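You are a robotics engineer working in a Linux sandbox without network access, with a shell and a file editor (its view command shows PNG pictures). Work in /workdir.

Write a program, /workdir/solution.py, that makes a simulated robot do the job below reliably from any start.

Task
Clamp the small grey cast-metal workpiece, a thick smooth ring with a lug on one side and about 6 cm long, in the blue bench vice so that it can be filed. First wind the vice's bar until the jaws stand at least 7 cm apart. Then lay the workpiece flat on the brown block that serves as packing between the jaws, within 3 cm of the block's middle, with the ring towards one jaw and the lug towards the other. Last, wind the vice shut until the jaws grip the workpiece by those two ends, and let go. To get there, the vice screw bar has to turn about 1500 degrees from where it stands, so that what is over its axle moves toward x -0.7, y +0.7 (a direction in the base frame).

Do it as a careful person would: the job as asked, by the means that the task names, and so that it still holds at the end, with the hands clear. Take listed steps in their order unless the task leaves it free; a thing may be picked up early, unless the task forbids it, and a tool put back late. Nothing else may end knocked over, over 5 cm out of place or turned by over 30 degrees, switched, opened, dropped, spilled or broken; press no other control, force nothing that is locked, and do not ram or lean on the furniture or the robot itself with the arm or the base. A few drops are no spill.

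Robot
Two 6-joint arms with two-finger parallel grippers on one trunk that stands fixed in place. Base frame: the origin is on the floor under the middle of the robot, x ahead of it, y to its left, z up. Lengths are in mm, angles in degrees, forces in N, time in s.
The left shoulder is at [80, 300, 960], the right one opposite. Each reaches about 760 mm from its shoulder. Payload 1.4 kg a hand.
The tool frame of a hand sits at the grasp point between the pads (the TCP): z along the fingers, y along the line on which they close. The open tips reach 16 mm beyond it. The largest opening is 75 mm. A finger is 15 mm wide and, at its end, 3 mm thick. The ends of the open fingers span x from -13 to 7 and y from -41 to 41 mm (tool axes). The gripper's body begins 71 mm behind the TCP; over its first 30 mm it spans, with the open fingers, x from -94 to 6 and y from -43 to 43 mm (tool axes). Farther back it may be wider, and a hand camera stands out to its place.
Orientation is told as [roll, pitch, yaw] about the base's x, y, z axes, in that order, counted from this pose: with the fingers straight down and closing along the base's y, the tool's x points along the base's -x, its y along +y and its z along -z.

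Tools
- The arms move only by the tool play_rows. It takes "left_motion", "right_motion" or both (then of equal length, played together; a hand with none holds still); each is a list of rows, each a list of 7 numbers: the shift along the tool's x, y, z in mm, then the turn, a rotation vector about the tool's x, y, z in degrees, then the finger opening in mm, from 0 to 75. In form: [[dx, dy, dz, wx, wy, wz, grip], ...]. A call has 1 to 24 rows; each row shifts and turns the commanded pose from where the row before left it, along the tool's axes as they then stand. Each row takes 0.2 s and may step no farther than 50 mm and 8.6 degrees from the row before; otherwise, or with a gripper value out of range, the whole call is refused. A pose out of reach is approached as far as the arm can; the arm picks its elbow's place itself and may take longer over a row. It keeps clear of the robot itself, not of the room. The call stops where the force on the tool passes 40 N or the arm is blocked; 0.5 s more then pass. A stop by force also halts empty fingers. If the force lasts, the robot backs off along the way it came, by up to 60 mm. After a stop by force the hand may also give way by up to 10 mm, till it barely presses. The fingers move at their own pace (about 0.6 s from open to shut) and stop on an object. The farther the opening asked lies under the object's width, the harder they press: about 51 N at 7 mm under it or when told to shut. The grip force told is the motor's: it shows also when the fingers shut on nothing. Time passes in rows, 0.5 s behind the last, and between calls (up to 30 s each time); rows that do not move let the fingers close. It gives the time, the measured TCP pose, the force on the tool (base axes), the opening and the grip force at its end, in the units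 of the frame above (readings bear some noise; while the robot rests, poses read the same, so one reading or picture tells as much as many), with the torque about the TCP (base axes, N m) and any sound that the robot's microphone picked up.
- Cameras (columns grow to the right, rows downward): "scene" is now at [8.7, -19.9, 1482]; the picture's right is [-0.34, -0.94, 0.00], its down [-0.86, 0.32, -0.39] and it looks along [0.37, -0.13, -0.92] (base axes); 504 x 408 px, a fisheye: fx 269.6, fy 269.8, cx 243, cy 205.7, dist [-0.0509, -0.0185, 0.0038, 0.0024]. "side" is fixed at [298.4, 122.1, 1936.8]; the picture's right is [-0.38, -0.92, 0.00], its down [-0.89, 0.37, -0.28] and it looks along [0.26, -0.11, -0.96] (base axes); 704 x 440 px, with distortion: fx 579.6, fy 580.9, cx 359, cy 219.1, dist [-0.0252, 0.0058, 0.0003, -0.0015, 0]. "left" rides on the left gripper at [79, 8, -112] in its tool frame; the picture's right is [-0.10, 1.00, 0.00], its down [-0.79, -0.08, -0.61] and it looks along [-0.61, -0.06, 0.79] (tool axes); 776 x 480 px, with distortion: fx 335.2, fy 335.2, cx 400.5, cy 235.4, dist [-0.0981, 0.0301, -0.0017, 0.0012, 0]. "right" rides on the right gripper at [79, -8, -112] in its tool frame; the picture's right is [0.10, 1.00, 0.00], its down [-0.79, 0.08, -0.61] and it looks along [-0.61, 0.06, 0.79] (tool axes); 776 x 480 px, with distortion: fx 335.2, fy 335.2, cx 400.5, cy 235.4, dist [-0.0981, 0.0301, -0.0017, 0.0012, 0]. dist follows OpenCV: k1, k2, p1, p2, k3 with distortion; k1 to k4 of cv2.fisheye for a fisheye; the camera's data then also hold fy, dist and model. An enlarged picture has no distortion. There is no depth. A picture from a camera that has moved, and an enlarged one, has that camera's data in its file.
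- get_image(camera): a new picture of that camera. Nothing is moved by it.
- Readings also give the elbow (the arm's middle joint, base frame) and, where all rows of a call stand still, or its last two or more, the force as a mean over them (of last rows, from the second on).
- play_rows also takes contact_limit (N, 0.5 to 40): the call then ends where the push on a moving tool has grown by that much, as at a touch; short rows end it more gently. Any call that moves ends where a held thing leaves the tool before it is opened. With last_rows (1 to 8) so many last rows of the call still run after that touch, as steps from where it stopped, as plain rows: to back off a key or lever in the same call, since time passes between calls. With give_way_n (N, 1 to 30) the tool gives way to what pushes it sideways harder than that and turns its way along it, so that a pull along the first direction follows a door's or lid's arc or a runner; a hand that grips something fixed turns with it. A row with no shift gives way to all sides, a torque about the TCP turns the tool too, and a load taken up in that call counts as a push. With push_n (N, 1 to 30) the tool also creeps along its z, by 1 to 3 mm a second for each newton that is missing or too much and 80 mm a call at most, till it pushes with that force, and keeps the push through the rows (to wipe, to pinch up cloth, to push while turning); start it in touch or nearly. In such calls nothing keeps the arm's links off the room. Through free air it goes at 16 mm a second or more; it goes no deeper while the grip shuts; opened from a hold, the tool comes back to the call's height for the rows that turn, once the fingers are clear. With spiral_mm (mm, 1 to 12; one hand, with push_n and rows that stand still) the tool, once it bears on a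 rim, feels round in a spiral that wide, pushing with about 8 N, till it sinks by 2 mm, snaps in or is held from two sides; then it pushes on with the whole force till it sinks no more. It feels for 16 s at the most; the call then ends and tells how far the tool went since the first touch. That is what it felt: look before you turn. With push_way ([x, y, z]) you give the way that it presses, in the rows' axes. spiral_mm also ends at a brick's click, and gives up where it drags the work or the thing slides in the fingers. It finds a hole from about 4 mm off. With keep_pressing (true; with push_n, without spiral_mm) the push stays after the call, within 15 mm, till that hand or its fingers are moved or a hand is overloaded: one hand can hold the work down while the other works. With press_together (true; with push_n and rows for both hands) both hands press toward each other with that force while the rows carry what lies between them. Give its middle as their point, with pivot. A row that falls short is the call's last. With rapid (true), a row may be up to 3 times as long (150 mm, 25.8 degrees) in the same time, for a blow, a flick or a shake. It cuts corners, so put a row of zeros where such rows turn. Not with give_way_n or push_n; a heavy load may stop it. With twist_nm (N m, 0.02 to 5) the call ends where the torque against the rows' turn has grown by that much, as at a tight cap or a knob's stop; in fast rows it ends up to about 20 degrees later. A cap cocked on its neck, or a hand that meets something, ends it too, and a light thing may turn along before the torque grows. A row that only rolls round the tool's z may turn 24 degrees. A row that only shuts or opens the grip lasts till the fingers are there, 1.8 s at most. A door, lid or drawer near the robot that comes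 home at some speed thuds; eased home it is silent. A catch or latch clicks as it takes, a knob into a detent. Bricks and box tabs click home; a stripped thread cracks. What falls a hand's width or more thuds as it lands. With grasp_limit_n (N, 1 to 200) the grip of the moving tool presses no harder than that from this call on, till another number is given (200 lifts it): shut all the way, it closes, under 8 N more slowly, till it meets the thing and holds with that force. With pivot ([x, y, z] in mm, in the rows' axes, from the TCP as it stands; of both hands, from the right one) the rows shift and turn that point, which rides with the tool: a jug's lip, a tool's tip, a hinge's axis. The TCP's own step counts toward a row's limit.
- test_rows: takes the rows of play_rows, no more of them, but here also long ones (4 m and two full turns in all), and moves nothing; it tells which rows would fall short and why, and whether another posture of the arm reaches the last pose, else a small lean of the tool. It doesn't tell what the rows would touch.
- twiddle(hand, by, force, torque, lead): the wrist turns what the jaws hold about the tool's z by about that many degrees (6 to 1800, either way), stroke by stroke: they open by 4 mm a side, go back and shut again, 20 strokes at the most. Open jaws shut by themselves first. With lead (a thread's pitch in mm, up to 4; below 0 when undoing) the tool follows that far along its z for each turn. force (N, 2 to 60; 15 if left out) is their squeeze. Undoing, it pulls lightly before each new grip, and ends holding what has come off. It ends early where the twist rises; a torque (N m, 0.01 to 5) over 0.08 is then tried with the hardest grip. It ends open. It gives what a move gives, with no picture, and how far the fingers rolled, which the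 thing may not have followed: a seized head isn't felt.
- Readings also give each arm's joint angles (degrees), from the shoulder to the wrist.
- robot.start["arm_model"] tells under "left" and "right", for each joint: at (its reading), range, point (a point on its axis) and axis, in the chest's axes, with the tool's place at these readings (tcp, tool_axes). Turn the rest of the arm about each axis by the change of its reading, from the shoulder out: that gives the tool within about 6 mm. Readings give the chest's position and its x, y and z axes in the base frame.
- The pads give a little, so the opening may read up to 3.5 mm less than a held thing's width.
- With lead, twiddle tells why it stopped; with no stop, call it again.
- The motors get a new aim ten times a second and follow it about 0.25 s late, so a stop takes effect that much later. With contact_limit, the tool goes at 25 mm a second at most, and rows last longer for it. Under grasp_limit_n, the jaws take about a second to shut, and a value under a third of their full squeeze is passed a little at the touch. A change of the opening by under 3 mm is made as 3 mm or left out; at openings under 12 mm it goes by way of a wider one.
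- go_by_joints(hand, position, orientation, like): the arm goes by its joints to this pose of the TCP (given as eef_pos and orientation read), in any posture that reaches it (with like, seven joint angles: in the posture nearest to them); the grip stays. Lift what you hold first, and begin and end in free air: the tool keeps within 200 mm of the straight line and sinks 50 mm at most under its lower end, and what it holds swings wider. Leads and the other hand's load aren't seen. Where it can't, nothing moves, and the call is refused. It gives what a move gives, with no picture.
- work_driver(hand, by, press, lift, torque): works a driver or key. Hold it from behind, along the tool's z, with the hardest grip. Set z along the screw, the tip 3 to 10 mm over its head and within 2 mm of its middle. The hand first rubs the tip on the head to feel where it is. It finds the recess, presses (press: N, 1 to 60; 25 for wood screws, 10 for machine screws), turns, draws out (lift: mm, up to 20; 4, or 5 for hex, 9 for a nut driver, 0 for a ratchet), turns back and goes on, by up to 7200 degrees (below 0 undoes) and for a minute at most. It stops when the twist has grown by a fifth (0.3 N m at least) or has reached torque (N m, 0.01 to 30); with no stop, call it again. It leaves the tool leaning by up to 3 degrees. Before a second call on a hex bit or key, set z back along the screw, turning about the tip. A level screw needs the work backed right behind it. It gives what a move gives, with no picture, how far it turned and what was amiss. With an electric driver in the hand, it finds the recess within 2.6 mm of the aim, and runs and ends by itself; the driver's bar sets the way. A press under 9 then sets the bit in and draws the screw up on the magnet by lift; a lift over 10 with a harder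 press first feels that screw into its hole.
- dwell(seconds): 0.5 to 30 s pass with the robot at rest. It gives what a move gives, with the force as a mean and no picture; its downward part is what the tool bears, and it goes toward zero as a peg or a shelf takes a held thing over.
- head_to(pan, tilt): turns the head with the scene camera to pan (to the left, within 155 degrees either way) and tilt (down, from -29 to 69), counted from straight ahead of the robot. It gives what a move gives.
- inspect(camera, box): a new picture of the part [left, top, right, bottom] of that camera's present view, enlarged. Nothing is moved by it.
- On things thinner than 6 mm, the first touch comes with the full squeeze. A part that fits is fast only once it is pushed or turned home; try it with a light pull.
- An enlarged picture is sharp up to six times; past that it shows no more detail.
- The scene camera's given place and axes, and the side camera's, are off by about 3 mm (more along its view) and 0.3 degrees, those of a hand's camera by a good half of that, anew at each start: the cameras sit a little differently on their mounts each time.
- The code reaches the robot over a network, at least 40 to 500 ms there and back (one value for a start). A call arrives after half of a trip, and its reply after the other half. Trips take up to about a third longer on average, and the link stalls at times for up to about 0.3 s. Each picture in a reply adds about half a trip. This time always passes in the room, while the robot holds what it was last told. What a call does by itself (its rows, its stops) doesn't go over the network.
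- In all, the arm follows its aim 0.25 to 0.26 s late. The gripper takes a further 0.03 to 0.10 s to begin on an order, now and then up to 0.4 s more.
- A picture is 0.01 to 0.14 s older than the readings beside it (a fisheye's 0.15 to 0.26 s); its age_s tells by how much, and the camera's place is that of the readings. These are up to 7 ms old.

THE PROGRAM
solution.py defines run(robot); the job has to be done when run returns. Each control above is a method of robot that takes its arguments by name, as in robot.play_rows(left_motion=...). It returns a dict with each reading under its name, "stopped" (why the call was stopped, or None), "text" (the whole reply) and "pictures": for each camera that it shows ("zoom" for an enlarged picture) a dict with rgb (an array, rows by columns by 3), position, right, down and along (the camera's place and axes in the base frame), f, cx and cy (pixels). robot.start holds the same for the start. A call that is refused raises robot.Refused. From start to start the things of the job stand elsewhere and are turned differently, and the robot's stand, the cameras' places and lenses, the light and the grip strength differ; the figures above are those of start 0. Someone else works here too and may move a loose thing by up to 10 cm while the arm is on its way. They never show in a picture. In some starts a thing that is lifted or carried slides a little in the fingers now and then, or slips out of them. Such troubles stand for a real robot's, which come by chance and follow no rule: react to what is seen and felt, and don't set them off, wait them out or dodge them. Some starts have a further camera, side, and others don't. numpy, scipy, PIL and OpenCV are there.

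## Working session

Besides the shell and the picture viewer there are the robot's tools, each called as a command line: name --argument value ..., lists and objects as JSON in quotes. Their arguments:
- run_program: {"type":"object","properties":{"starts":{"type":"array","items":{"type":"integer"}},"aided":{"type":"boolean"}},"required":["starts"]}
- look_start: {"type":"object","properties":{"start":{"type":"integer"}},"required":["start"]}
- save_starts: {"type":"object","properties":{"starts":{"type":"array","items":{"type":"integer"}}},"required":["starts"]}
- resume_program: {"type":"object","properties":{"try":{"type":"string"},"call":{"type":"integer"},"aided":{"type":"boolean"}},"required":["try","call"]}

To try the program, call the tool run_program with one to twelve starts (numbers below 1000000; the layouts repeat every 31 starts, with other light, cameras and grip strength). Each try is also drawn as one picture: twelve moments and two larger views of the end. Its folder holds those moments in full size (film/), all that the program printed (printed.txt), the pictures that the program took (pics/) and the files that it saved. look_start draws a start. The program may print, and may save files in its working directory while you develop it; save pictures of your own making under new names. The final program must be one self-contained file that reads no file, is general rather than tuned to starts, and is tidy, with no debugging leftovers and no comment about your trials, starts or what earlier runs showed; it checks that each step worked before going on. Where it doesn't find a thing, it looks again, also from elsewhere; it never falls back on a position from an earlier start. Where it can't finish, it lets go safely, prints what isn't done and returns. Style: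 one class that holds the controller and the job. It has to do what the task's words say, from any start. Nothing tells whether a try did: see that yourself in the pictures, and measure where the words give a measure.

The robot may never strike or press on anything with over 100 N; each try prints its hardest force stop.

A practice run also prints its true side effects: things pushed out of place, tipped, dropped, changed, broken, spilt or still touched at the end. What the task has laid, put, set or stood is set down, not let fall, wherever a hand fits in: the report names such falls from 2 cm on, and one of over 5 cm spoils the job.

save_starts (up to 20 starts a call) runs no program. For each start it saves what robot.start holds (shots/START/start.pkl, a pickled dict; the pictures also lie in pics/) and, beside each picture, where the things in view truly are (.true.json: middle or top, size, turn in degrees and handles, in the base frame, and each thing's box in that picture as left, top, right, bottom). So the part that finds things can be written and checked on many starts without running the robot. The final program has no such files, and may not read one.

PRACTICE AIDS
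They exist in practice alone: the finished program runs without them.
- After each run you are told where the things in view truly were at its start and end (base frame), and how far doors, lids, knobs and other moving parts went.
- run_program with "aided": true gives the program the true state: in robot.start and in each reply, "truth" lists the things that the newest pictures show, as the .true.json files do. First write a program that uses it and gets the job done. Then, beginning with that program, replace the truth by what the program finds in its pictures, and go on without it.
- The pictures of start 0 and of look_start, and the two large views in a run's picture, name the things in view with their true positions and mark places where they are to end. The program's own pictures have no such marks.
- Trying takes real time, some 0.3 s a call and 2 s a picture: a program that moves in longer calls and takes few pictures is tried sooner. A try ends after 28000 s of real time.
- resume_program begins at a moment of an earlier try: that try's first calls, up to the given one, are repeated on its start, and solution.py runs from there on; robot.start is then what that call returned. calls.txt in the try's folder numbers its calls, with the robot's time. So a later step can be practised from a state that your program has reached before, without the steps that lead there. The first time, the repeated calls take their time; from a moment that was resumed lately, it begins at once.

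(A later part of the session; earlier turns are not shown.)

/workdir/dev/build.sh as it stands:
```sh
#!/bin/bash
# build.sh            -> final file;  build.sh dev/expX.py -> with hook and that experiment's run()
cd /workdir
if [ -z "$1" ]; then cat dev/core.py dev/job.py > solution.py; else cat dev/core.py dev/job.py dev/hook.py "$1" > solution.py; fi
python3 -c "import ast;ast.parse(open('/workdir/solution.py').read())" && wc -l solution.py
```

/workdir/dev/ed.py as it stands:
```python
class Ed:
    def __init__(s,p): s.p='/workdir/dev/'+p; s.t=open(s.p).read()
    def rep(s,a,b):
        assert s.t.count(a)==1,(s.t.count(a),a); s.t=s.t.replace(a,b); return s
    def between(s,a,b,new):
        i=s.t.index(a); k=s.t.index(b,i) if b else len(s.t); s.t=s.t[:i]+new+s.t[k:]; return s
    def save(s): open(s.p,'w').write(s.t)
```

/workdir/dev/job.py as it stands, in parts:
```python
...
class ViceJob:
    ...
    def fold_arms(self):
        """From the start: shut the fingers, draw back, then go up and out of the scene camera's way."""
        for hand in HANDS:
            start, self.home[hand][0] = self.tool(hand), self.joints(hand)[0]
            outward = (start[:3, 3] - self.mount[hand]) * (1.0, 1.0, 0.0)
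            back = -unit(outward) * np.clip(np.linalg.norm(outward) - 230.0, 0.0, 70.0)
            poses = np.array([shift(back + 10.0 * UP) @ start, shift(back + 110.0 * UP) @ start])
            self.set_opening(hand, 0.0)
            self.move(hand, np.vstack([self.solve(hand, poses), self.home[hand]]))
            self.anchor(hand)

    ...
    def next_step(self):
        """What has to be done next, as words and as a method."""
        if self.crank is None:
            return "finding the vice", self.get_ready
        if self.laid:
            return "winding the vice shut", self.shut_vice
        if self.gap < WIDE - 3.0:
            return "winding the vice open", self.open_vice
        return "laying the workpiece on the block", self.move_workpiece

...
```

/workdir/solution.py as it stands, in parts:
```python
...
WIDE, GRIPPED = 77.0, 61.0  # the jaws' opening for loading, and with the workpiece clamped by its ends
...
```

```bash
cd /workdir && head -45 runs/040_start731209/trace.txt | cut -c1-170; paste <(sed -n 12,46p runs/039_start731209/calls.txt | cut -c1-60) <(sed -n 12,46p runs/040_start731209/calls.txt | cut -c1-60); ls runs/039_start731209/film
```

```text
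#12 t=14 find_vice: [ 555.4, -171.7, 863.3, 0. , 0. , -0.3], 52.5, 30.0
#12 t=14 plan_crank: left, [ 8.1, -3. , -5. ], [ 3.4, 9.4, -0. ]
   hand fit: found 0.86 cam miss [-1.   4.3  1.3  1.1  0.4  1.1] tcp miss [-0.7 -2.5 -2.1] sigma [0.9 1.8 1.  0.4 0.2 0.3]
#16 t=22 sight_vice: left, [-0.2, 0.3, 0.2, -1. , -1.5, 0.9, -1.6, -2.2, -1.2]
   hand fit: found 0.88 cam miss [ 0.4 -5.4  1.2 -0.8  0.4  0.2] tcp miss [ 3.4  1.5 -0.1] sigma [2.  2.3 1.4 0.5 0.6 0.4]
#18 t=23 sight_vice: left, [-0.1, 0.3, -0. , -1.2, -1.2, 0.9, -0.4, -0.8, -2.5]
#20 t=26 approach: [-1.1, 1.3, -1.7, 0.2, 0. , -0.3], push, [-0.8, 0.2, 0.2], true, None
#22 t=28 push_bar: by 73 ff 0.00 felt -0.00 finger 193 bar 210 gap 52.5 R 59 x 1.2, [None, None], [ 0.3, -0. , -0.4]
#23 t=29 push_bar: by 32 ff 0.00 felt 0.11 finger 215 bar 232 gap 52.8 R 57 x 0.4, [None, None], [ 2. , -2.8, -0.7]
#24 t=30 push_bar: by 32 ff 0.05 felt 0.10 finger 242 bar 259 gap 53.3 R 58 x -0.3, [None, None], [ 2.2, -2.9, 0.4]
#25 t=32 push_bar: by 100 ff 0.08 felt 0.26 finger 317 bar 334 gap 54.5 R 46 x -12.2, [None, None], [0.5, 3.5, 4.6]
#26 t=34 push_bar: by 100 ff 0.17 felt 0.26 finger 405 bar 422 gap 56.0 R 55 x -3.8, [None, None], [ 1.1, 5.6, -1.1]
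#27 t=36 push_bar: by 100 ff 0.22 felt 0.15 finger 507 bar 524 gap 57.7 R 65 x -0.3, [None, None], [ 1.5, -1. , -2.8]
#28 t=38 push_bar: by 100 ff 0.18 felt 0.11 finger 613 bar 630 gap 59.5 R 59 x -0.1, [None, None], [ 3.1, -3.5, 0.9]
#29 t=40 push_bar: by 100 ff 0.15 felt 0.22 finger 702 bar 719 gap 60.9 R 53 x -7.7, [None, None], [1.3, 3.5, 2.9]
#30 t=42 push_bar: by 100 ff 0.19 felt 0.15 finger 802 bar 819 gap 62.6 R 67 x 4.7, [None, None], [-0.4, 2.4, -1.9]
#31 t=44 push_bar: by 100 ff 0.17 felt 0.10 finger 905 bar 922 gap 64.3 R 60 x -0.9, [None, None], [ 1.6, -1.9, -2. ]
#32 t=46 push_bar: by 100 ff 0.13 felt 0.22 finger 990 bar 1007 gap 65.7 R 58 x -0.6, [None, None], [ 0.6, -1.3, 3.9]
#33 t=48 push_bar: by 100 ff 0.18 felt 0.23 finger 1083 bar 1100 gap 67.3 R 52 x -5.5, [None, None], [1.1, 4.7, 2.6]
#34 t=50 push_bar: by 100 ff 0.21 felt 0.19 finger 1178 bar 1195 gap 68.9 R 60 x 1.5, [None, None], [ 2. , 1.7, -3.5]
#35 t=52 push_bar: by 100 ff 0.20 felt 0.11 finger 1287 bar 1304 gap 70.7 R 60 x -2.6, [None, None], [ 2.8, -3. , -1.8]
#36 t=54 push_bar: by 100 ff 0.16 felt 0.24 finger 1374 bar 1391 gap 72.1 R 58 x -3.6, [None, None], [0.5, 1. , 4. ]
#37 t=56 push_bar: by 100 ff 0.20 felt 0.20 finger 1472 bar 1489 gap 73.8 R 60 x 1.2, [None, None], [0.3, 4.3, 0.5]
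#38 t=58 push_bar: by 100 ff 0.20 felt 0.17 finger 1574 bar 1591 gap 75.5 R 69 x -0.4, [None, None], [ 1.2, -0.4, -2.9]
#39 t=60 push_bar: by 100 ff 0.18 felt 0.11 finger 1681 bar 1698 gap 77.3 R 60 x -0.6, [None, None], [ 3.1, -3.8, 0.1]
#40 t=61 push_bar: by 12 ff 0.15 felt 0.11 finger 1694 bar 1711 gap 77.5 R 60 x -0.6, [None, None], [ 2.2, -2.8, 1.2]
#41 t=62 push_bar: by 0 ff 0.00 felt 0.00 finger 1693 bar 1711 gap 77.5 R 61 x -0.5, [None, None], [ 1.1, -1. , -0.3]
#42 t=63 push_bar: by -36 ff 0.00 felt 0.05 finger 1650 bar 1711 gap 77.5 R 72 x -1.5, [None, None], [-0.4, -0.3, 0.8]
#45 t=69 measure_vice: 77.3, 79.5, [None, None]
#46 t=69 find_workpiece: [ 75.5, 147.3, 0. , -154.6, 0. ], true, None
#47 t=69 plan_move: 23.0, r [ 75.5 147.3 0. ] az5 t45 l4, r [-28.7 0. 92. ] az-20 t38 l4, 180.0
   hand fit: found 0.94 cam miss [-12.6  -6.    4.1  -0.3   4.4  -4.4] tcp miss [ 2.6  3.2 -6. ] sigma [1.1 0.6 0.6 0.2 0.3 0.3]
#49 t=79 sight_vice: right, [ 0. , 0.4, 0.5, -1.3, -0.6, -6.2, 1.6, -1.1, -1.2]
   track: ring 1.00 lug 0.74 [-0.5  0.   0.7  0.  -0.   0.2]
#49 t=79 sight_workpiece: [ 74.9, 147.2, 0.6, -154.4, 0. ], true, None, [ 0. , 0.4, 0.5, -1.3, -0.6, -6.2, 1.7, -1. , -1.1]
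#52 t=83 approach: [ 0.2, 0.9, 1.2, -0.1, -0.1, -0. ], push, [ 0.9, 0.4, -1.3], true, None
#54 t=86 pick_up: 32.7, [ 77. , 148.5, 34.8, -154.5, 3. ], true, None
   hand fit: found 0.83 cam miss [ 2.  -0.5 -4.8 -0.3 -0.4  0.3] tcp miss [-4.8  2.   1.1] sigma [0.9 0.5 0.4 0.2 0.2 0.2]
#56 t=91 sight_vice: right, [-0.2, -0.3, 1. , -1.3, -0.6, -6. , -0.9, 3.5, -2.9]
#59 t=93 approach: [-0.6, -0.5, 1.4, -0.3, 0.2, 0.1], push, [ 0.5, 0.1, -0.4], true, None
#62 t=96 approach: [-0.2, 0.4, -1.1, -0. , 0.1, 0.1], push, [ 0.5, 0. , -0.8], true, None
#64 t=100 put_down: [ -28.8, 0.4, 92. , -179.9, 0. ], true, None
#66 t=103 find_workpiece: [ -29.1, 0.7, 92. , -179.3, 0. ], true, None
   hand fit: found 0.88 cam miss [ 0.   4.3 -0.7  0.7 -0.4  0.1] tcp miss [-2.5 -1.2 -0.3] sigma [0.8 1.9 0.9 0.4 0.2 0.3]
#69 t=110 sight_vice: left, [-0.2, 0.4, -0.3, -0.7, -1.5, 1. , -1.8, -1.3, -2.5]
12 14.9 s inspect	12 14.4 s inspect
13 17.5 s play_rows	13 17.1 s play_rows
14 18.5 s play_rows	14 18.1 s play_rows
15 22.2 s play_rows	15 21.7 s play_rows
16 22.3 s get_image	16 21.8 s get_image
17 23.8 s play_rows	17 23.3 s play_rows
18 23.9 s get_image	18 23.4 s get_image
19 25.2 s play_rows	19 24.7 s play_rows
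20 26.0 s play_rows	20 25.5 s play_rows
21 27.2 s play_rows	21 26.7 s play_rows
22 28.6 s play_rows	22 28.1 s play_rows
23 29.7 s play_rows	23 29.1 s play_rows
24 30.7 s play_rows	24 30.2 s play_rows
25 32.5 s play_rows	25 32.0 s play_rows
26 34.8 s play_rows	26 34.3 s play_rows
27 36.8 s play_rows	27 36.3 s play_rows
28 39.0 s play_rows	28 38.3 s play_rows
29 41.0 s play_rows	29 40.1 s play_rows
30 42.8 s play_rows	30 42.2 s play_rows
31 44.8 s play_rows	31 44.0 s play_rows
32 46.8 s play_rows	32 46.1 s play_rows
33 48.8 s play_rows	33 47.9 s play_rows
34 50.8 s play_rows	34 49.9 s play_rows
35 52.9 s play_rows	35 51.7 s play_rows
36 55.0 s play_rows	36 53.7 s play_rows
37 57.2 s play_rows	37 55.7 s play_rows
38 59.0 s play_rows	38 57.8 s play_rows
39 60.8 s play_rows	39 59.8 s play_rows
40 61.6 s play_rows	40 60.8 s play_rows
41 62.6 s play_rows	41 61.8 s play_rows
42 64.0 s play_rows	42 62.8 s play_rows
43 69.2 s play_rows	43 64.2 s play_rows
44 69.3 s inspect	44 69.1 s play_rows
45 69.8 s inspect	45 69.2 s inspect
46 72.8 s inspect	46 69.7 s inspect
00_0s.png
01_11s.png
02_22s.png
03_39s.png
04_51s.png
05_69s.png
06_84s.png
07_101s.png
08_113s.png
09_135s.png
10_150s.png
11_173s.png
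```

```bash
cd /workdir/dev && python3 - <<'E'
from ed import Ed
e=Ed('job.py')
e.rep('if self.gap < WIDE - 3.0:','if self.gap < WIDE - 2.0:')
e.rep('"""From the start: shut the fingers, draw back, then go up and out of the scene camera\'s way."""',
      '"""Shut the fingers, draw back, then go up and out of the scene camera\'s way."""')
e.save()
E
cd /workdir && dev/build.sh && diff dev/final_037.py solution.py; grep -n "open(\|pickle\|truth\|import " solution.py; grep -n "print(" solution.py
```

```text
1616 solution.py
1002c1002
<         """From the start: shut the fingers, draw back, then go up and out of the scene camera's way."""
---
>         """Shut the fingers, draw back, then go up and out of the scene camera's way."""
1580c1580
<         if self.gap < WIDE - 3.0:
---
>         if self.gap < WIDE - 2.0:
7:import heapq
8:import itertools
9:import re
10:from collections import namedtuple
12:import cv2
13:import numpy as np
14:from scipy.spatial import ConvexHull
15:from scipy.spatial.transform import Rotation
1595:            print(f"Trouble while {words}: {trouble}")
1610:            print(f"Not done: {self.next_step()[0]}, and what comes after it.")
1612:            print("The workpiece is clamped in the vice." if at_rest else "Not done: taking the hands away.")
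```

resume_program --try "039_start731209" --call 43

```text
start 731209: the program ran to its end; ended at 215 s after 100 calls; force stops 0; side effects: none; picture: runs/041_start731209/film.png
truly, at the start (base frame, mm): vice screw bar middle [425.0, -170.0, 914.0], turned to 3000.0 degrees (shut 0.0, open 200.0); cast alloy bracket middle [614.0, -27.0, 877.0], turned 26.0 degrees; sanding block middle [522.0, -170.0, 945.0], turned -90.0 degrees; vice jaw middle [500.0, -170.0, 938.0], slid to 50.0 (shut 0.0, open 80.0); front wheel axle middle [580.0, 159.0, 878.0], turned 0.0 degrees; greasy drive sprocket middle [640.0, 160.0, 873.0], turned -90.0 degrees; axle nut middle [580.0, 67.0, 878.0], turned 0.0 degrees; kitchen scale tare button middle [794.0, 115.0, 887.0], slid to -0.0 (shut 0.0, open 2.0)
truly, at the end (base frame, mm): vice screw bar middle [416.0, -170.0, 914.0], turned to 3532.9 degrees (shut 0.0, open 200.0); cast alloy bracket middle [519.0, -169.0, 969.0], turned 0.0 degrees; sanding block middle [513.0, -170.0, 945.0], turned -90.0 degrees; front wheel axle middle [580.0, 159.0, 878.0], turned 0.0 degrees; axle nut middle [580.0, 67.0, 878.0], turned 0.0 degrees; vice jaw middle [491.0, -170.0, 938.0], slid to 58.9 (shut 0.0, open 80.0)
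truly, parts that move: vice screw bar turns from 0 (shut) to 200 (open) degrees: 3000 at the start, 3000 to 4498.1 on the way, 3532.9 at the end; vice jaw slides from 0 (shut) to 80 (open) mm: 50 at the start, 50 to 75 on the way, 58.9 at the end; kitchen scale tare button slides from 0 (shut) to 2 (open) mm: -0 at the start, -0 to -0 on the way, -0 at the end; bench grinder switch turns from -7 (shut) to 7 (open) degrees: -7 at the start, -7 to -7 on the way, -7 at the end
The workpiece is clamped in the vice.
```

```bash
cd /workdir && cp solution.py dev/final_041.py && python3 -c "
import random
print([random.randrange(1000,1000000) for _ in range(12)])"
```

```text
[412984, 186207, 238945, 114965, 225988, 356264, 358873, 98294, 168736, 800105, 802483, 491125]
```

run_program --starts '[412984,186207,238945,114965,225988,356264,358873,98294,168736,800105,802483,491125]'

```text
start 412984: the program ran to its end; ended at 248 s after 159 calls; force stops 0; side effects: none; picture: runs/042_start412984/film.png
truly, at the start (base frame, mm): vice screw bar middle [392.0, 4.0, 914.0], turned to 3000.0 degrees (shut 0.0, open 200.0); cast alloy bracket middle [654.0, -133.0, 877.0], turned -100.0 degrees; sanding block middle [461.0, -65.0, 945.0], turned -135.0 degrees; red sorting tray middle [354.0, -523.0, 978.0], turned -135.0 degrees; vice jaw middle [445.0, -49.0, 938.0], slid to 50.0 (shut 0.0, open 80.0); yellow sorting tray middle [258.0, -619.0, 978.0], turned -131.0 degrees; axle nut middle [670.0, 62.0, 878.0], turned -45.0 degrees; front wheel axle middle [735.0, 127.0, 878.0], turned -45.0 degrees; rusty exhaust hanger middle [799.0, -233.0, 885.0], turned -60.0 degrees; degreaser spray bottle middle [502.0, -658.0, 1072.0], turned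 -135.0 degrees; top tool cabinet drawer middle [203.0, -670.0, 863.0], slid to 0.0 (shut 0.0, open 375.0); bench grinder switch middle [831.0, -364.0, 896.0], turned to -7.0 degrees (shut -7.0, open 7.0); greasy drive sprocket middle [778.0, 85.0, 873.0], turned -135.0 degrees; degreaser spray bottle trigger middle [524.0, -636.0, 1140.0], turned to -0.0 degrees (shut 0.0, open 20.0); second tool cabinet drawer middle [203.0, -670.0, 755.0], slid to 0.0 (shut 0.0, open 375.0)
truly, at the end (base frame, mm): vice screw bar middle [386.0, 10.0, 914.0], turned to 3533.0 degrees (shut 0.0, open 200.0); cast alloy bracket middle [460.0, -61.0, 969.0], turned -45.0 degrees; sanding block middle [455.0, -59.0, 945.0], turned -135.0 degrees; red sorting tray middle [354.0, -523.0, 978.0], turned -135.0 degrees; vice jaw middle [439.0, -43.0, 938.0], slid to 58.9 (shut 0.0, open 80.0); yellow sorting tray middle [258.0, -619.0, 978.0], turned -131.0 degrees; degreaser spray bottle trigger middle [524.0, -636.0, 1140.0], turned to -0.0 degrees (shut 0.0, open 20.0); degreaser spray bottle middle [502.0, -658.0, 1072.0], turned -135.0 degrees; top tool cabinet drawer middle [203.0, -670.0, 863.0], slid to 0.0 (shut 0.0, open 375.0); green sorting tray middle [163.0, -714.0, 978.0], turned -127.0 degrees
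truly, parts that move: vice screw bar turns from 0 (shut) to 200 (open) degrees: 3000 at the start, 3000 to 4492.9 on the way, 3533 at the end; vice jaw slides from 0 (shut) to 80 (open) mm: 50 at the start, 50 to 74.9 on the way, 58.9 at the end; top tool cabinet drawer slides from 0 (shut) to 375 (open) mm: 0 at the start, 0 to 0 on the way, 0 at the end; bench grinder switch turns from -7 (shut) to 7 (open) degrees: -7 at the start, -7 to -7 on the way, -7 at the end; degreaser spray bottle trigger turns from 0 (shut) to 20 (open) degrees: -0 at the start, -0 to -0 on the way, -0 at the end; second tool cabinet drawer slides from 0 (shut) to 375 (open) mm: 0 at the start, 0 to 0 on the way, 0 at the end; kitchen scale tare button slides from 0 (shut) to 2 (open) mm: -0 at the start, -0 to -0 on the way, -0 at the end; bench grinder wheels turns from 0 (shut) to 180 (open) degrees: 0 at the start, 0 to 0 on the way, 0 at the end
The workpiece is clamped in the vice.

start 186207: the program ran to its end; ended at 250 s after 160 calls; force stops 0; side effects: none; picture: runs/042_start186207/film.png
truly, at the start (base frame, mm): vice screw bar middle [425.0, -120.0, 914.0], turned to 3000.0 degrees (shut 0.0, open 200.0); cast alloy bracket middle [717.0, 89.0, 877.0], turned 79.0 degrees; sanding block middle [522.0, -120.0, 945.0], turned -90.0 degrees; front wheel axle middle [580.0, 209.0, 878.0], turned 0.0 degrees; vice jaw middle [500.0, -120.0, 938.0], slid to 50.0 (shut 0.0, open 80.0); axle nut middle [580.0, 117.0, 878.0], turned 0.0 degrees; greasy drive sprocket middle [640.0, 210.0, 873.0], turned -90.0 degrees; kitchen scale tare button middle [794.0, 165.0, 887.0], slid to -0.0 (shut 0.0, open 2.0); red sorting tray middle [770.0,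 -520.0, 978.0], turned -90.0 degrees
truly, at the end (base frame, mm): vice screw bar middle [416.0, -120.0, 914.0], turned to 3532.3 degrees (shut 0.0, open 200.0); cast alloy bracket middle [519.0, -118.0, 969.0], turned 0.0 degrees; sanding block middle [513.0, -119.0, 945.0], turned -89.0 degrees; front wheel axle middle [580.0, 209.0, 878.0], turned 0.0 degrees; axle nut middle [580.0, 117.0, 878.0], turned 0.0 degrees; vice jaw middle [491.0, -120.0, 938.0], slid to 58.9 (shut 0.0, open 80.0)
truly, parts that move: vice screw bar turns from 0 (shut) to 200 (open) degrees: 3000 at the start, 3000 to 4488.8 on the way, 3532.3 at the end; vice jaw slides from 0 (shut) to 80 (open) mm: 50 at the start, 50 to 74.8 on the way, 58.9 at the end; kitchen scale tare button slides from 0 (shut) to 2 (open) mm: -0 at the start, -0 to -0 on the way, -0 at the end; bench grinder switch turns from -7 (shut) to 7 (open) degrees: -7 at the start, -7 to -7 on the way, -7 at the end; bench grinder wheels turns from 0 (shut) to 180 (open) degrees: 0 at the start, 0 to 0 on the way, 0 at the end
The workpiece is clamped in the vice.

start 238945: the program ran to its end; ended at 288 s after 157 calls; force stops 0; side effects: none; picture: runs/042_start238945/film.png
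truly, at the start (base frame, mm): vice screw bar middle [392.0, 4.0, 914.0], turned to 3000.0 degrees (shut 0.0, open 200.0); cast alloy bracket middle [684.0, -92.0, 877.0], turned 180.0 degrees; sanding block middle [461.0, -65.0, 945.0], turned -135.0 degrees; red sorting tray middle [354.0, -523.0, 978.0], turned -135.0 degrees; vice jaw middle [445.0, -49.0, 938.0], slid to 50.0 (shut 0.0, open 80.0); yellow sorting tray middle [258.0, -619.0, 978.0], turned -131.0 degrees; axle nut middle [670.0, 62.0, 878.0], turned -45.0 degrees; front wheel axle middle [735.0, 127.0, 878.0], turned -45.0 degrees; degreaser spray bottle middle [502.0, -658.0, 1072.0], turned -135.0 degrees; rusty exhaust hanger middle [799.0, -233.0, 885.0], turned -60.0 degrees; top tool cabinet drawer middle [203.0, -670.0, 863.0], slid to 0.0 (shut 0.0, open 375.0); bench grinder switch middle [831.0, -364.0, 896.0], turned to -7.0 degrees (shut -7.0, open 7.0); greasy drive sprocket middle [778.0, 85.0, 873.0], turned -135.0 degrees; second tool cabinet drawer middle [203.0, -670.0, 755.0], slid to 0.0 (shut 0.0, open 375.0); degreaser spray bottle trigger middle [524.0, -636.0, 1140.0], turned to -0.0 degrees (shut 0.0, open 20.0)
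truly, at the end (base frame, mm): vice screw bar middle [386.0, 10.0, 914.0], turned to 3533.3 degrees (shut 0.0, open 200.0); cast alloy bracket middle [459.0, -63.0, 969.0], turned -45.0 degrees; sanding block middle [455.0, -59.0, 945.0], turned -135.0 degrees; red sorting tray middle [354.0, -523.0, 978.0], turned -135.0 degrees; yellow sorting tray middle [258.0, -619.0, 978.0], turned -131.0 degrees; vice jaw middle [439.0, -43.0, 938.0], slid to 58.9 (shut 0.0, open 80.0); degreaser spray bottle trigger middle [524.0, -636.0, 1140.0], turned to -0.0 degrees (shut 0.0, open 20.0); degreaser spray bottle middle [502.0, -658.0, 1072.0], turned -135.0 degrees; top tool cabinet drawer middle [203.0, -670.0, 863.0], slid to 0.0 (shut 0.0, open 375.0); green sorting tray middle [163.0, -714.0, 978.0], turned -127.0 degrees
truly, parts that move: vice screw bar turns from 0 (shut) to 200 (open) degrees: 3000 at the start, 3000 to 4484.7 on the way, 3533.3 at the end; vice jaw slides from 0 (shut) to 80 (open) mm: 50 at the start, 50 to 74.7 on the way, 58.9 at the end; top tool cabinet drawer slides from 0 (shut) to 375 (open) mm: 0 at the start, 0 to 0 on the way, 0 at the end; bench grinder switch turns from -7 (shut) to 7 (open) degrees: -7 at the start, -7 to -7 on the way, -7 at the end; second tool cabinet drawer slides from 0 (shut) to 375 (open) mm: 0 at the start, 0 to 0 on the way, 0 at the end; degreaser spray bottle trigger turns from 0 (shut) to 20 (open) degrees: -0 at the start, -0 to -0 on the way, -0 at the end; kitchen scale tare button slides from 0 (shut) to 2 (open) mm: -0 at the start, -0 to -0 on the way, -0 at the end; bench grinder wheels turns from 0 (shut) to 180 (open) degrees: 0 at the start, 0 to 0 on the way, 0 at the end
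The workpiece is clamped in the vice.

start 114965: the program ran to its end; ended at 265 s after 169 calls; force stops 0; side effects: none; picture: runs/042_start114965/film.png
truly, at the start (base frame, mm): vice screw bar middle [633.0, -103.0, 914.0], turned to 3000.0 degrees (shut 0.0, open 200.0); cast alloy bracket middle [755.0, 211.0, 877.0], turned -7.0 degrees; sanding block middle [701.0, -34.0, 945.0], turned -45.0 degrees; front wheel axle middle [510.0, 240.0, 878.0], turned 45.0 degrees; greasy drive sprocket middle [552.0, 283.0, 873.0], turned -45.0 degrees; axle nut middle [575.0, 175.0, 878.0], turned 45.0 degrees; kitchen scale tare button middle [692.0, 360.0, 887.0], slid to -0.0 (shut 0.0, open 2.0); round engine cover middle [536.0, 627.0, 877.0], turned -25.0 degrees; kitchen scale middle [714.0, 460.0, 877.0], turned -45.0 degrees; vice jaw middle [686.0, -50.0, 938.0], slid to 50.0 (shut 0.0, open 80.0)
truly, at the end (base frame, mm): vice screw bar middle [626.0, -109.0, 914.0], turned to 3533.2 degrees (shut 0.0, open 200.0); cast alloy bracket middle [688.0, -26.0, 969.0], turned 45.0 degrees; sanding block middle [696.0, -40.0, 945.0], turned -45.0 degrees; front wheel axle middle [510.0, 240.0, 878.0], turned 45.0 degrees; greasy drive sprocket middle [552.0, 283.0, 873.0], turned -45.0 degrees; axle nut middle [575.0, 175.0, 878.0], turned 45.0 degrees
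truly, parts that move: vice screw bar turns from 0 (shut) to 200 (open) degrees: 3000 at the start, 3000 to 4485.9 on the way, 3533.2 at the end; kitchen scale tare button slides from 0 (shut) to 2 (open) mm: -0 at the start, -0 to -0 on the way, -0 at the end; vice jaw slides from 0 (shut) to 80 (open) mm: 50 at the start, 50 to 74.8 on the way, 58.9 at the end; bench grinder switch turns from -7 (shut) to 7 (open) degrees: -7 at the start, -7 to -7 on the way, -7 at the end; bench grinder wheels turns from 0 (shut) to 180 (open) degrees: 0 at the start, 0 to 0 on the way, 0 at the end
The workpiece is clamped in the vice.

start 225988: the program ran to its end; ended at 195 s after 128 calls; force stops 0; side effects: none; picture: runs/042_start225988/film.png
truly, at the start (base frame, mm): vice screw bar middle [475.0, -70.0, 914.0], turned to 3000.0 degrees (shut 0.0, open 200.0); cast alloy bracket middle [763.0, 177.0, 877.0], turned 172.0 degrees; sanding block middle [572.0, -70.0, 945.0], turned -90.0 degrees; front wheel axle middle [630.0, 259.0, 878.0], turned 0.0 degrees; axle nut middle [630.0, 167.0, 878.0], turned 0.0 degrees; vice jaw middle [550.0, -70.0, 938.0], slid to 50.0 (shut 0.0, open 80.0); greasy drive sprocket middle [690.0, 260.0, 873.0], turned -90.0 degrees
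truly, at the end (base frame, mm): vice screw bar middle [466.0, -70.0, 914.0], turned to 3532.8 degrees (shut 0.0, open 200.0); cast alloy bracket middle [568.0, -56.0, 969.0], turned -180.0 degrees; sanding block middle [563.0, -70.0, 945.0], turned -89.0 degrees; front wheel axle middle [630.0, 259.0, 878.0], turned 0.0 degrees; axle nut middle [630.0, 167.0, 878.0], turned 0.0 degrees; vice jaw middle [541.0, -70.0, 938.0], slid to 58.9 (shut 0.0, open 80.0)
truly, parts that move: vice screw bar turns from 0 (shut) to 200 (open) degrees: 3000 at the start, 3000 to 4483.7 on the way, 3532.8 at the end; vice jaw slides from 0 (shut) to 80 (open) mm: 50 at the start, 50 to 74.7 on the way, 58.9 at the end; kitchen scale tare button slides from 0 (shut) to 2 (open) mm: -0 at the start, -0 to -0 on the way, -0 at the end; bench grinder switch turns from -7 (shut) to 7 (open) degrees: -7 at the start, -7 to -7 on the way, -7 at the end; bench grinder wheels turns from 0 (shut) to 180 (open) degrees: 0 at the start, 0 to 0 on the way, 0 at the end
The workpiece is clamped in the vice.

start 356264: the program ran to its end; ended at 176 s after 117 calls; force stops 0; side effects: none; picture: runs/042_start356264/film.png
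truly, at the start (base frame, mm): vice screw bar middle [425.0, -170.0, 914.0], turned to 3000.0 degrees (shut 0.0, open 200.0); cast alloy bracket middle [614.0, -27.0, 877.0], turned 26.0 degrees; sanding block middle [522.0, -170.0, 945.0], turned -90.0 degrees; vice jaw middle [500.0, -170.0, 938.0], slid to 50.0 (shut 0.0, open 80.0); front wheel axle middle [580.0, 159.0, 878.0], turned 0.0 degrees; greasy drive sprocket middle [640.0, 160.0, 873.0], turned -90.0 degrees; axle nut middle [580.0, 67.0, 878.0], turned 0.0 degrees; kitchen scale tare button middle [794.0, 115.0, 887.0], slid to -0.0 (shut 0.0, open 2.0)
truly, at the end (base frame, mm): vice screw bar middle [416.0, -170.0, 914.0], turned to 3532.5 degrees (shut 0.0, open 200.0); cast alloy bracket middle [519.0, -170.0, 969.0], turned 0.0 degrees; sanding block middle [513.0, -170.0, 945.0], turned -90.0 degrees; front wheel axle middle [580.0, 159.0, 878.0], turned 0.0 degrees; vice jaw middle [491.0, -170.0, 938.0], slid to 58.9 (shut 0.0, open 80.0); axle nut middle [580.0, 67.0, 878.0], turned 0.0 degrees
truly, parts that move: vice screw bar turns from 0 (shut) to 200 (open) degrees: 3000 at the start, 3000 to 4492.6 on the way, 3532.5 at the end; vice jaw slides from 0 (shut) to 80 (open) mm: 50 at the start, 50 to 74.9 on the way, 58.9 at the end; kitchen scale tare button slides from 0 (shut) to 2 (open) mm: -0 at the start, -0 to -0 on the way, -0 at the end; bench grinder switch turns from -7 (shut) to 7 (open) degrees: -7 at the start, -7 to -7 on the way, -7 at the end
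The workpiece is clamped in the vice.

start 358873: the program ran to its end; ended at 389 s after 197 calls; force stops 0; side effects: none; picture: runs/042_start358873/film.png
truly, at the start (base frame, mm): vice screw bar middle [633.0, -103.0, 914.0], turned to 3000.0 degrees (shut 0.0, open 200.0); cast alloy bracket middle [755.0, 211.0, 877.0], turned -7.0 degrees; sanding block middle [701.0, -34.0, 945.0], turned -45.0 degrees; front wheel axle middle [510.0, 240.0, 878.0], turned 45.0 degrees; greasy drive sprocket middle [552.0, 283.0, 873.0], turned -45.0 degrees; axle nut middle [575.0, 175.0, 878.0], turned 45.0 degrees; kitchen scale tare button middle [692.0, 360.0, 887.0], slid to -0.0 (shut 0.0, open 2.0); kitchen scale middle [714.0, 460.0, 877.0], turned -45.0 degrees; round engine cover middle [536.0, 627.0, 877.0], turned -25.0 degrees; vice jaw middle [686.0, -50.0, 938.0], slid to 50.0 (shut 0.0, open 80.0)
truly, at the end (base frame, mm): vice screw bar middle [626.0, -109.0, 914.0], turned to 3533.6 degrees (shut 0.0, open 200.0); cast alloy bracket middle [684.0, -22.0, 969.0], turned 45.0 degrees; sanding block middle [696.0, -41.0, 945.0], turned -44.0 degrees; front wheel axle middle [510.0, 240.0, 878.0], turned 45.0 degrees; greasy drive sprocket middle [552.0, 283.0, 873.0], turned -45.0 degrees; axle nut middle [575.0, 175.0, 878.0], turned 45.0 degrees; round engine cover middle [536.0, 627.0, 877.0], turned -25.0 degrees
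truly, parts that move: vice screw bar turns from 0 (shut) to 200 (open) degrees: 3000 at the start, 3000 to 4486.7 on the way, 3533.6 at the end; kitchen scale tare button slides from 0 (shut) to 2 (open) mm: -0 at the start, -0 to -0 on the way, -0 at the end; vice jaw slides from 0 (shut) to 80 (open) mm: 50 at the start, 50 to 74.8 on the way, 58.9 at the end; bench grinder switch turns from -7 (shut) to 7 (open) degrees: -7 at the start, -7 to -7 on the way, -7 at the end; bench grinder wheels turns from 0 (shut) to 180 (open) degrees: 0 at the start, 0 to 0 on the way, 0 at the end
Trouble while laying the workpiece on the block: the workpiece did not go down onto its place
The workpiece is clamped in the vice.

start 98294: the program ran to its end; ended at 342 s after 207 calls; force stops 0; side effects: none; picture: runs/042_start98294/film.png
truly, at the start (base frame, mm): vice screw bar middle [633.0, -103.0, 914.0], turned to 3000.0 degrees (shut 0.0, open 200.0); cast alloy bracket middle [702.0, 147.0, 877.0], turned 68.0 degrees; sanding block middle [701.0, -34.0, 945.0], turned -45.0 degrees; front wheel axle middle [510.0, 240.0, 878.0], turned 45.0 degrees; greasy drive sprocket middle [552.0, 283.0, 873.0], turned -45.0 degrees; axle nut middle [575.0, 175.0, 878.0], turned 45.0 degrees; vice jaw middle [686.0, -50.0, 938.0], slid to 50.0 (shut 0.0, open 80.0); kitchen scale tare button middle [692.0, 360.0, 887.0], slid to -0.0 (shut 0.0, open 2.0); round engine cover middle [536.0, 627.0, 877.0], turned -25.0 degrees; kitchen scale middle [714.0, 460.0, 877.0], turned -45.0 degrees
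truly, at the end (base frame, mm): vice screw bar middle [626.0, -109.0, 914.0], turned to 3533.1 degrees (shut 0.0, open 200.0); cast alloy bracket middle [703.0, -40.0, 969.0], turned 45.0 degrees; sanding block middle [695.0, -40.0, 945.0], turned -45.0 degrees; front wheel axle middle [510.0, 240.0, 878.0], turned 45.0 degrees; greasy drive sprocket middle [552.0, 283.0, 873.0], turned -45.0 degrees; axle nut middle [575.0, 175.0, 878.0], turned 45.0 degrees; round engine cover middle [536.0, 627.0, 877.0], turned -25.0 degrees
truly, parts that move: vice screw bar turns from 0 (shut) to 200 (open) degrees: 3000 at the start, 3000 to 4487.7 on the way, 3533.1 at the end; vice jaw slides from 0 (shut) to 80 (open) mm: 50 at the start, 50 to 74.8 on the way, 58.9 at the end; kitchen scale tare button slides from 0 (shut) to 2 (open) mm: -0 at the start, -0 to -0 on the way, -0 at the end; bench grinder switch turns from -7 (shut) to 7 (open) degrees: -7 at the start, -7 to -7 on the way, -7 at the end; bench grinder wheels turns from 0 (shut) to 180 (open) degrees: 0 at the start, 0 to 0 on the way, 0 at the end
Trouble while laying the workpiece on the block: the workpiece is not where it was seen
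The workpiece is clamped in the vice.

start 168736: the program ran to its end; ended at 183 s after 119 calls; force stops 0; side effects: none; picture: runs/042_start168736/film.png
truly, at the start (base frame, mm): vice screw bar middle [425.0, -120.0, 914.0], turned to 3000.0 degrees (shut 0.0, open 200.0); cast alloy bracket middle [612.0, -1.0, 877.0], turned 167.0 degrees; sanding block middle [522.0, -120.0, 945.0], turned -90.0 degrees; front wheel axle middle [580.0, 209.0, 878.0], turned 0.0 degrees; vice jaw middle [500.0, -120.0, 938.0], slid to 50.0 (shut 0.0, open 80.0); axle nut middle [580.0, 117.0, 878.0], turned 0.0 degrees; greasy drive sprocket middle [640.0, 210.0, 873.0], turned -90.0 degrees; kitchen scale tare button middle [794.0, 165.0, 887.0], slid to -0.0 (shut 0.0, open 2.0); red sorting tray middle [770.0, -520.0, 978.0], turned -90.0 degrees
truly, at the end (base frame, mm): vice screw bar middle [416.0, -120.0, 914.0], turned to 3532.5 degrees (shut 0.0, open 200.0); cast alloy bracket middle [518.0, -124.0, 969.0], turned -180.0 degrees; sanding block middle [513.0, -120.0, 945.0], turned -90.0 degrees; front wheel axle middle [580.0, 209.0, 878.0], turned 0.0 degrees; axle nut middle [580.0, 117.0, 878.0], turned 0.0 degrees; vice jaw middle [491.0, -120.0, 938.0], slid to 58.9 (shut 0.0, open 80.0); greasy drive sprocket middle [640.0, 210.0, 873.0], turned -90.0 degrees
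truly, parts that move: vice screw bar turns from 0 (shut) to 200 (open) degrees: 3000 at the start, 3000 to 4487.3 on the way, 3532.5 at the end; vice jaw slides from 0 (shut) to 80 (open) mm: 50 at the start, 50 to 74.8 on the way, 58.9 at the end; kitchen scale tare button slides from 0 (shut) to 2 (open) mm: -0 at the start, -0 to -0 on the way, -0 at the end; bench grinder switch turns from -7 (shut) to 7 (open) degrees: -7 at the start, -7 to -7 on the way, -7 at the end
The workpiece is clamped in the vice.

start 800105: the program ran to its end; ended at 228 s after 135 calls; force stops 0; side effects: none; picture: runs/042_start800105/film.png
truly, at the start (base frame, mm): vice screw bar middle [475.0, -120.0, 914.0], turned to 3000.0 degrees (shut 0.0, open 200.0); cast alloy bracket middle [720.0, 126.0, 877.0], turned 160.0 degrees; sanding block middle [572.0, -120.0, 945.0], turned -90.0 degrees; vice jaw middle [550.0, -120.0, 938.0], slid to 50.0 (shut 0.0, open 80.0); front wheel axle middle [630.0, 209.0, 878.0], turned 0.0 degrees; axle nut middle [630.0, 117.0, 878.0], turned 0.0 degrees; greasy drive sprocket middle [690.0, 210.0, 873.0], turned -90.0 degrees
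truly, at the end (base frame, mm): vice screw bar middle [466.0, -120.0, 914.0], turned to 3533.7 degrees (shut 0.0, open 200.0); cast alloy bracket middle [568.0, -116.0, 969.0], turned -180.0 degrees; sanding block middle [563.0, -120.0, 945.0], turned -90.0 degrees; front wheel axle middle [630.0, 209.0, 878.0], turned 0.0 degrees; vice jaw middle [541.0, -120.0, 938.0], slid to 58.9 (shut 0.0, open 80.0); axle nut middle [630.0, 117.0, 878.0], turned 0.0 degrees
truly, parts that move: vice screw bar turns from 0 (shut) to 200 (open) degrees: 3000 at the start, 3000 to 4484.7 on the way, 3533.7 at the end; vice jaw slides from 0 (shut) to 80 (open) mm: 50 at the start, 50 to 74.7 on the way, 58.9 at the end; kitchen scale tare button slides from 0 (shut) to 2 (open) mm: -0 at the start, -0 to -0 on the way, -0 at the end; bench grinder switch turns from -7 (shut) to 7 (open) degrees: -7 at the start, -7 to -7 on the way, -7 at the end
The workpiece is clamped in the vice.

start 802483: the program ran to its end; ended at 543 s after 277 calls; force stops 0; side effects: lever clamp on the floor; sanding block on the floor; sanding block was pushed out of place; sanding block was dropped, not set down; picture: runs/042_start802483/film.png
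truly, at the start (base frame, mm): vice screw bar middle [633.0, -103.0, 914.0], turned to 3000.0 degrees (shut 0.0, open 200.0); cast alloy bracket middle [755.0, 211.0, 877.0], turned -7.0 degrees; sanding block middle [701.0, -34.0, 945.0], turned -45.0 degrees; front wheel axle middle [510.0, 240.0, 878.0], turned 45.0 degrees; greasy drive sprocket middle [552.0, 283.0, 873.0], turned -45.0 degrees; axle nut middle [575.0, 175.0, 878.0], turned 45.0 degrees; kitchen scale tare button middle [692.0, 360.0, 887.0], slid to -0.0 (shut 0.0, open 2.0); kitchen scale middle [714.0, 460.0, 877.0], turned -45.0 degrees; round engine cover middle [536.0, 627.0, 877.0], turned -25.0 degrees; vice jaw middle [686.0, -50.0, 938.0], slid to 50.0 (shut 0.0, open 80.0)
truly, at the end (base frame, mm): vice screw bar middle [615.0, -120.0, 914.0], turned to 4489.6 degrees (shut 0.0, open 200.0); cast alloy bracket middle [712.0, -321.0, 9.0], turned 39.0 degrees; sanding block middle [711.0, -239.0, 15.0], turned -31.0 degrees; front wheel axle middle [510.0, 240.0, 878.0], turned 45.0 degrees; greasy drive sprocket middle [552.0, 283.0, 873.0], turned -45.0 degrees; axle nut middle [575.0, 175.0, 878.0], turned 45.0 degrees; round engine cover middle [536.0, 627.0, 877.0], turned -25.0 degrees
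truly, parts that move: vice screw bar turns from 0 (shut) to 200 (open) degrees: 3000 at the start, 3000 to 4489.6 on the way, 4489.6 at the end; kitchen scale tare button slides from 0 (shut) to 2 (open) mm: -0 at the start, -0 to -0 on the way, -0 at the end; vice jaw slides from 0 (shut) to 80 (open) mm: 50 at the start, 50 to 74.8 on the way, 74.8 at the end; bench grinder switch turns from -7 (shut) to 7 (open) degrees: -7 at the start, -7 to -7 on the way, -7 at the end; bench grinder wheels turns from 0 (shut) to 180 (open) degrees: 0 at the start, 0 to 0 on the way, 0 at the end
Trouble while laying the workpiece on the block: the fingers did not shut on the ring
Trouble while laying the workpiece on the block: the workpiece was not found
Trouble while laying the workpiece on the block: the workpiece was not found
Trouble while laying the workpiece on the block: the workpiece was not found
Trouble while laying the workpiece on the block: the workpiece was not found
Trouble while laying the workpiece on the block: the workpiece was not found
Not done: laying the workpiece on the block, and what comes after it.

start 491125: the program ran to its end; ended at 210 s after 140 calls; force stops 0; side effects: none; picture: runs/042_start491125/film.png
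truly, at the start (base frame, mm): vice screw bar middle [475.0, -20.0, 914.0], turned to 3000.0 degrees (shut 0.0, open 200.0); cast alloy bracket middle [705.0, 87.0, 877.0], turned -155.0 degrees; sanding block middle [572.0, -20.0, 945.0], turned -90.0 degrees; front wheel axle middle [630.0, 309.0, 878.0], turned 0.0 degrees; axle nut middle [630.0, 217.0, 878.0], turned 0.0 degrees; greasy drive sprocket middle [690.0, 310.0, 873.0], turned -90.0 degrees; vice jaw middle [550.0, -20.0, 938.0], slid to 50.0 (shut 0.0, open 80.0); red sorting tray middle [820.0, -420.0, 978.0], turned -90.0 degrees; kitchen scale tare button middle [844.0, 265.0, 887.0], slid to -0.0 (shut 0.0, open 2.0)
truly, at the end (base frame, mm): vice screw bar middle [466.0, -20.0, 914.0], turned to 3532.8 degrees (shut 0.0, open 200.0); cast alloy bracket middle [568.0, -22.0, 969.0], turned -180.0 degrees; sanding block middle [563.0, -20.0, 945.0], turned -90.0 degrees; front wheel axle middle [630.0, 309.0, 878.0], turned 0.0 degrees; vice jaw middle [541.0, -20.0, 938.0], slid to 58.9 (shut 0.0, open 80.0); axle nut middle [630.0, 217.0, 878.0], turned 0.0 degrees
truly, parts that move: vice screw bar turns from 0 (shut) to 200 (open) degrees: 3000 at the start, 3000 to 4482 on the way, 3532.8 at the end; vice jaw slides from 0 (shut) to 80 (open) mm: 50 at the start, 50 to 74.7 on the way, 58.9 at the end; kitchen scale tare button slides from 0 (shut) to 2 (open) mm: -0 at the start, -0 to -0 on the way, -0 at the end; bench grinder switch turns from -7 (shut) to 7 (open) degrees: -7 at the start, -7 to -7 on the way, -7 at the end; bench grinder wheels turns from 0 (shut) to 180 (open) degrees: 0 at the start, 0 to 0 on the way, 0 at the end
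The workpiece is clamped in the vice.
```

```bash
cd /workdir; ls runs/042_start802483/pics | grep png | tr '\n' ' '; echo; cat runs/042_start802483/calls.txt | sed -n 44,190p | awk '{printf "%s:%s:%s ", $1,$2,substr($4,1,4)}'; ls runs/042_start802483/film
```

```text
000_left.png 000_right.png 000_scene.png 000_side.png 010_scene.png 011_zoom.png 013_scene.png 015_zoom.png 019_right.png 021_right.png 061_zoom.png 062_zoom.png 063_zoom.png 067_left.png 072_left.png 083_zoom.png 084_zoom.png 087_left.png 099_left.png 108_zoom.png 109_zoom.png 112_right.png 123_right.png 134_zoom.png 135_zoom.png 137_right.png 150_zoom.png 151_zoom.png 152_zoom.png 153_zoom.png 154_zoom.png 155_zoom.png 156_zoom.png 158_zoom.png 159_zoom.png 160_zoom.png 163_right.png 166_left.png 170_left.png 173_left.png 177_left.png 180_left.png 183_left.png 186_zoom.png 187_zoom.png 188_zoom.png 189_zoom.png 190_zoom.png 191_zoom.png 192_zoom.png 193_zoom.png 195_zoom.png 196_zoom.png 198_right.png 202_left.png 205_left.png 208_left.png 212_left.png 215_left.png 219_left.png 221_zoom.png 222_zoom.png 223_zoom.png 224_zoom.png 225_zoom.png 226_zoom.png 227_zoom.png 228_zoom.png 229_zoom.png 231_zoom.png 233_right.png 236_left.png 240_left.png 243_left.png 246_left.png 250_left.png 253_left.png 255_zoom.png 256_zoom.png 257_zoom.png 258_zoom.png 259_zoom.png 260_zoom.png 261_zoom.png 263_zoom.png 264_zoom.png 265_zoom.png 267_right.png 270_left.png 274_left.png 277_left.png 280_left.png 284_left.png 287_left.png 289_zoom.png 290_zoom.png 291_zoom.png 292_zoom.png 293_zoom.png 294_zoom.png 295_zoom.png 296_zoom.png 297_zoom.png 299_zoom.png 301_right.png 304_left.png 307_left.png 311_left.png 314_left.png 317_left.png 320_left.png 
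44:66.4:play 45:67.4:play 46:68.4:play 47:69.7:play 48:74.2:play 49:74.2:insp 50:74.7:insp 51:77.4:insp 52:83.2:play 53:86.0:play 54:86.1:get_ 55:87.8:play 56:89.1:play 57:90.2:play 58:90.2:get_ 59:92.0:play 60:94.3:play 61:99.7:play 62:101.5:play 63:102.5:play 64:104.5:play 65:107.3:play 66:107.4:insp 67:110.3:insp 68:114.9:play 69:115.0:get_ 70:116.8:play 71:118.2:play 72:119.5:play 73:120.3:play 74:121.1:play 75:121.9:play 76:124.0:play 77:125.8:play 78:128.9:play 79:129.0:get_ 80:130.2:play 81:131.2:play 82:132.2:play 83:133.2:play 84:134.4:play 85:137.2:play 86:139.8:play 87:139.9:insp 88:142.4:insp 89:147.9:play 90:148.0:get_ 91:149.8:play 92:151.0:play 93:152.3:play 94:153.1:play 95:153.9:play 96:154.7:play 97:156.4:play 98:158.9:play 99:162.8:play 100:162.9:get_ 101:164.3:play 102:165.3:play 103:166.3:play 104:167.3:play 105:168.7:play 106:169.9:play 107:172.4:play 108:175.2:play 109:175.3:insp 110:177.9:insp 111:182.7:play 112:182.8:get_ 113:184.5:play 114:185.7:play 115:187.0:play 116:187.8:play 117:188.7:play 118:189.4:play 119:190.9:play 120:192.3:play 121:194.8:play 122:197.6:play 123:197.7:insp 124:198.2:insp 125:200.0:insp 126:201.0:insp 127:203.5:insp 128:204.5:insp 129:207.1:insp 130:209.7:insp 131:212.3:insp 132:214.9:insp 133:219.9:play 134:220.0:get_ 135:222.8:play 136:227.6:play 137:227.7:get_ 138:230.3:play 139:235.0:play 140:235.1:get_ 141:237.8:play 142:242.3:play 143:242.4:get_ 144:244.8:play 145:249.7:play 146:249.8:get_ 147:252.4:play 148:256.0:play 149:256.1:get_ 150:257.6:play 151:262.2:play 152:262.4:get_ 153:264.7:play 154:266.9:insp 155:267.4:insp 156:269.9:insp 157:270.9:insp 158:273.4:insp 159:274.4:insp 160:276.8:insp 161:279.4:insp 162:281.9:insp 163:284.4:insp 164:289.4:play 165:289.5:get_ 166:292.3:play 167:297.1:play 168:297.2:get_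 169:299.8:play 170:304.3:play 171:304.4:get_ 172:307.1:play 173:311.5:play 174:311.6:get_ 175:313.9:play 176:318.7:play 177:318.8:get_ 178:321.3:play 179:324.9:play 180:325.0:get_ 181:326.5:play 182:331.2:play 183:331.3:get_ 184:333.6:play 185:335.9:insp 186:336.3:insp 187:338.8:insp 188:339.9:insp 189:342.4:insp 190:343.4:insp 00_0s.png
01_14s.png
02_45s.png
03_68s.png
04_94s.png
05_121s.png
06_165s.png
07_207s.png
08_265s.png
09_331s.png
10_439s.png
11_543s.png
```

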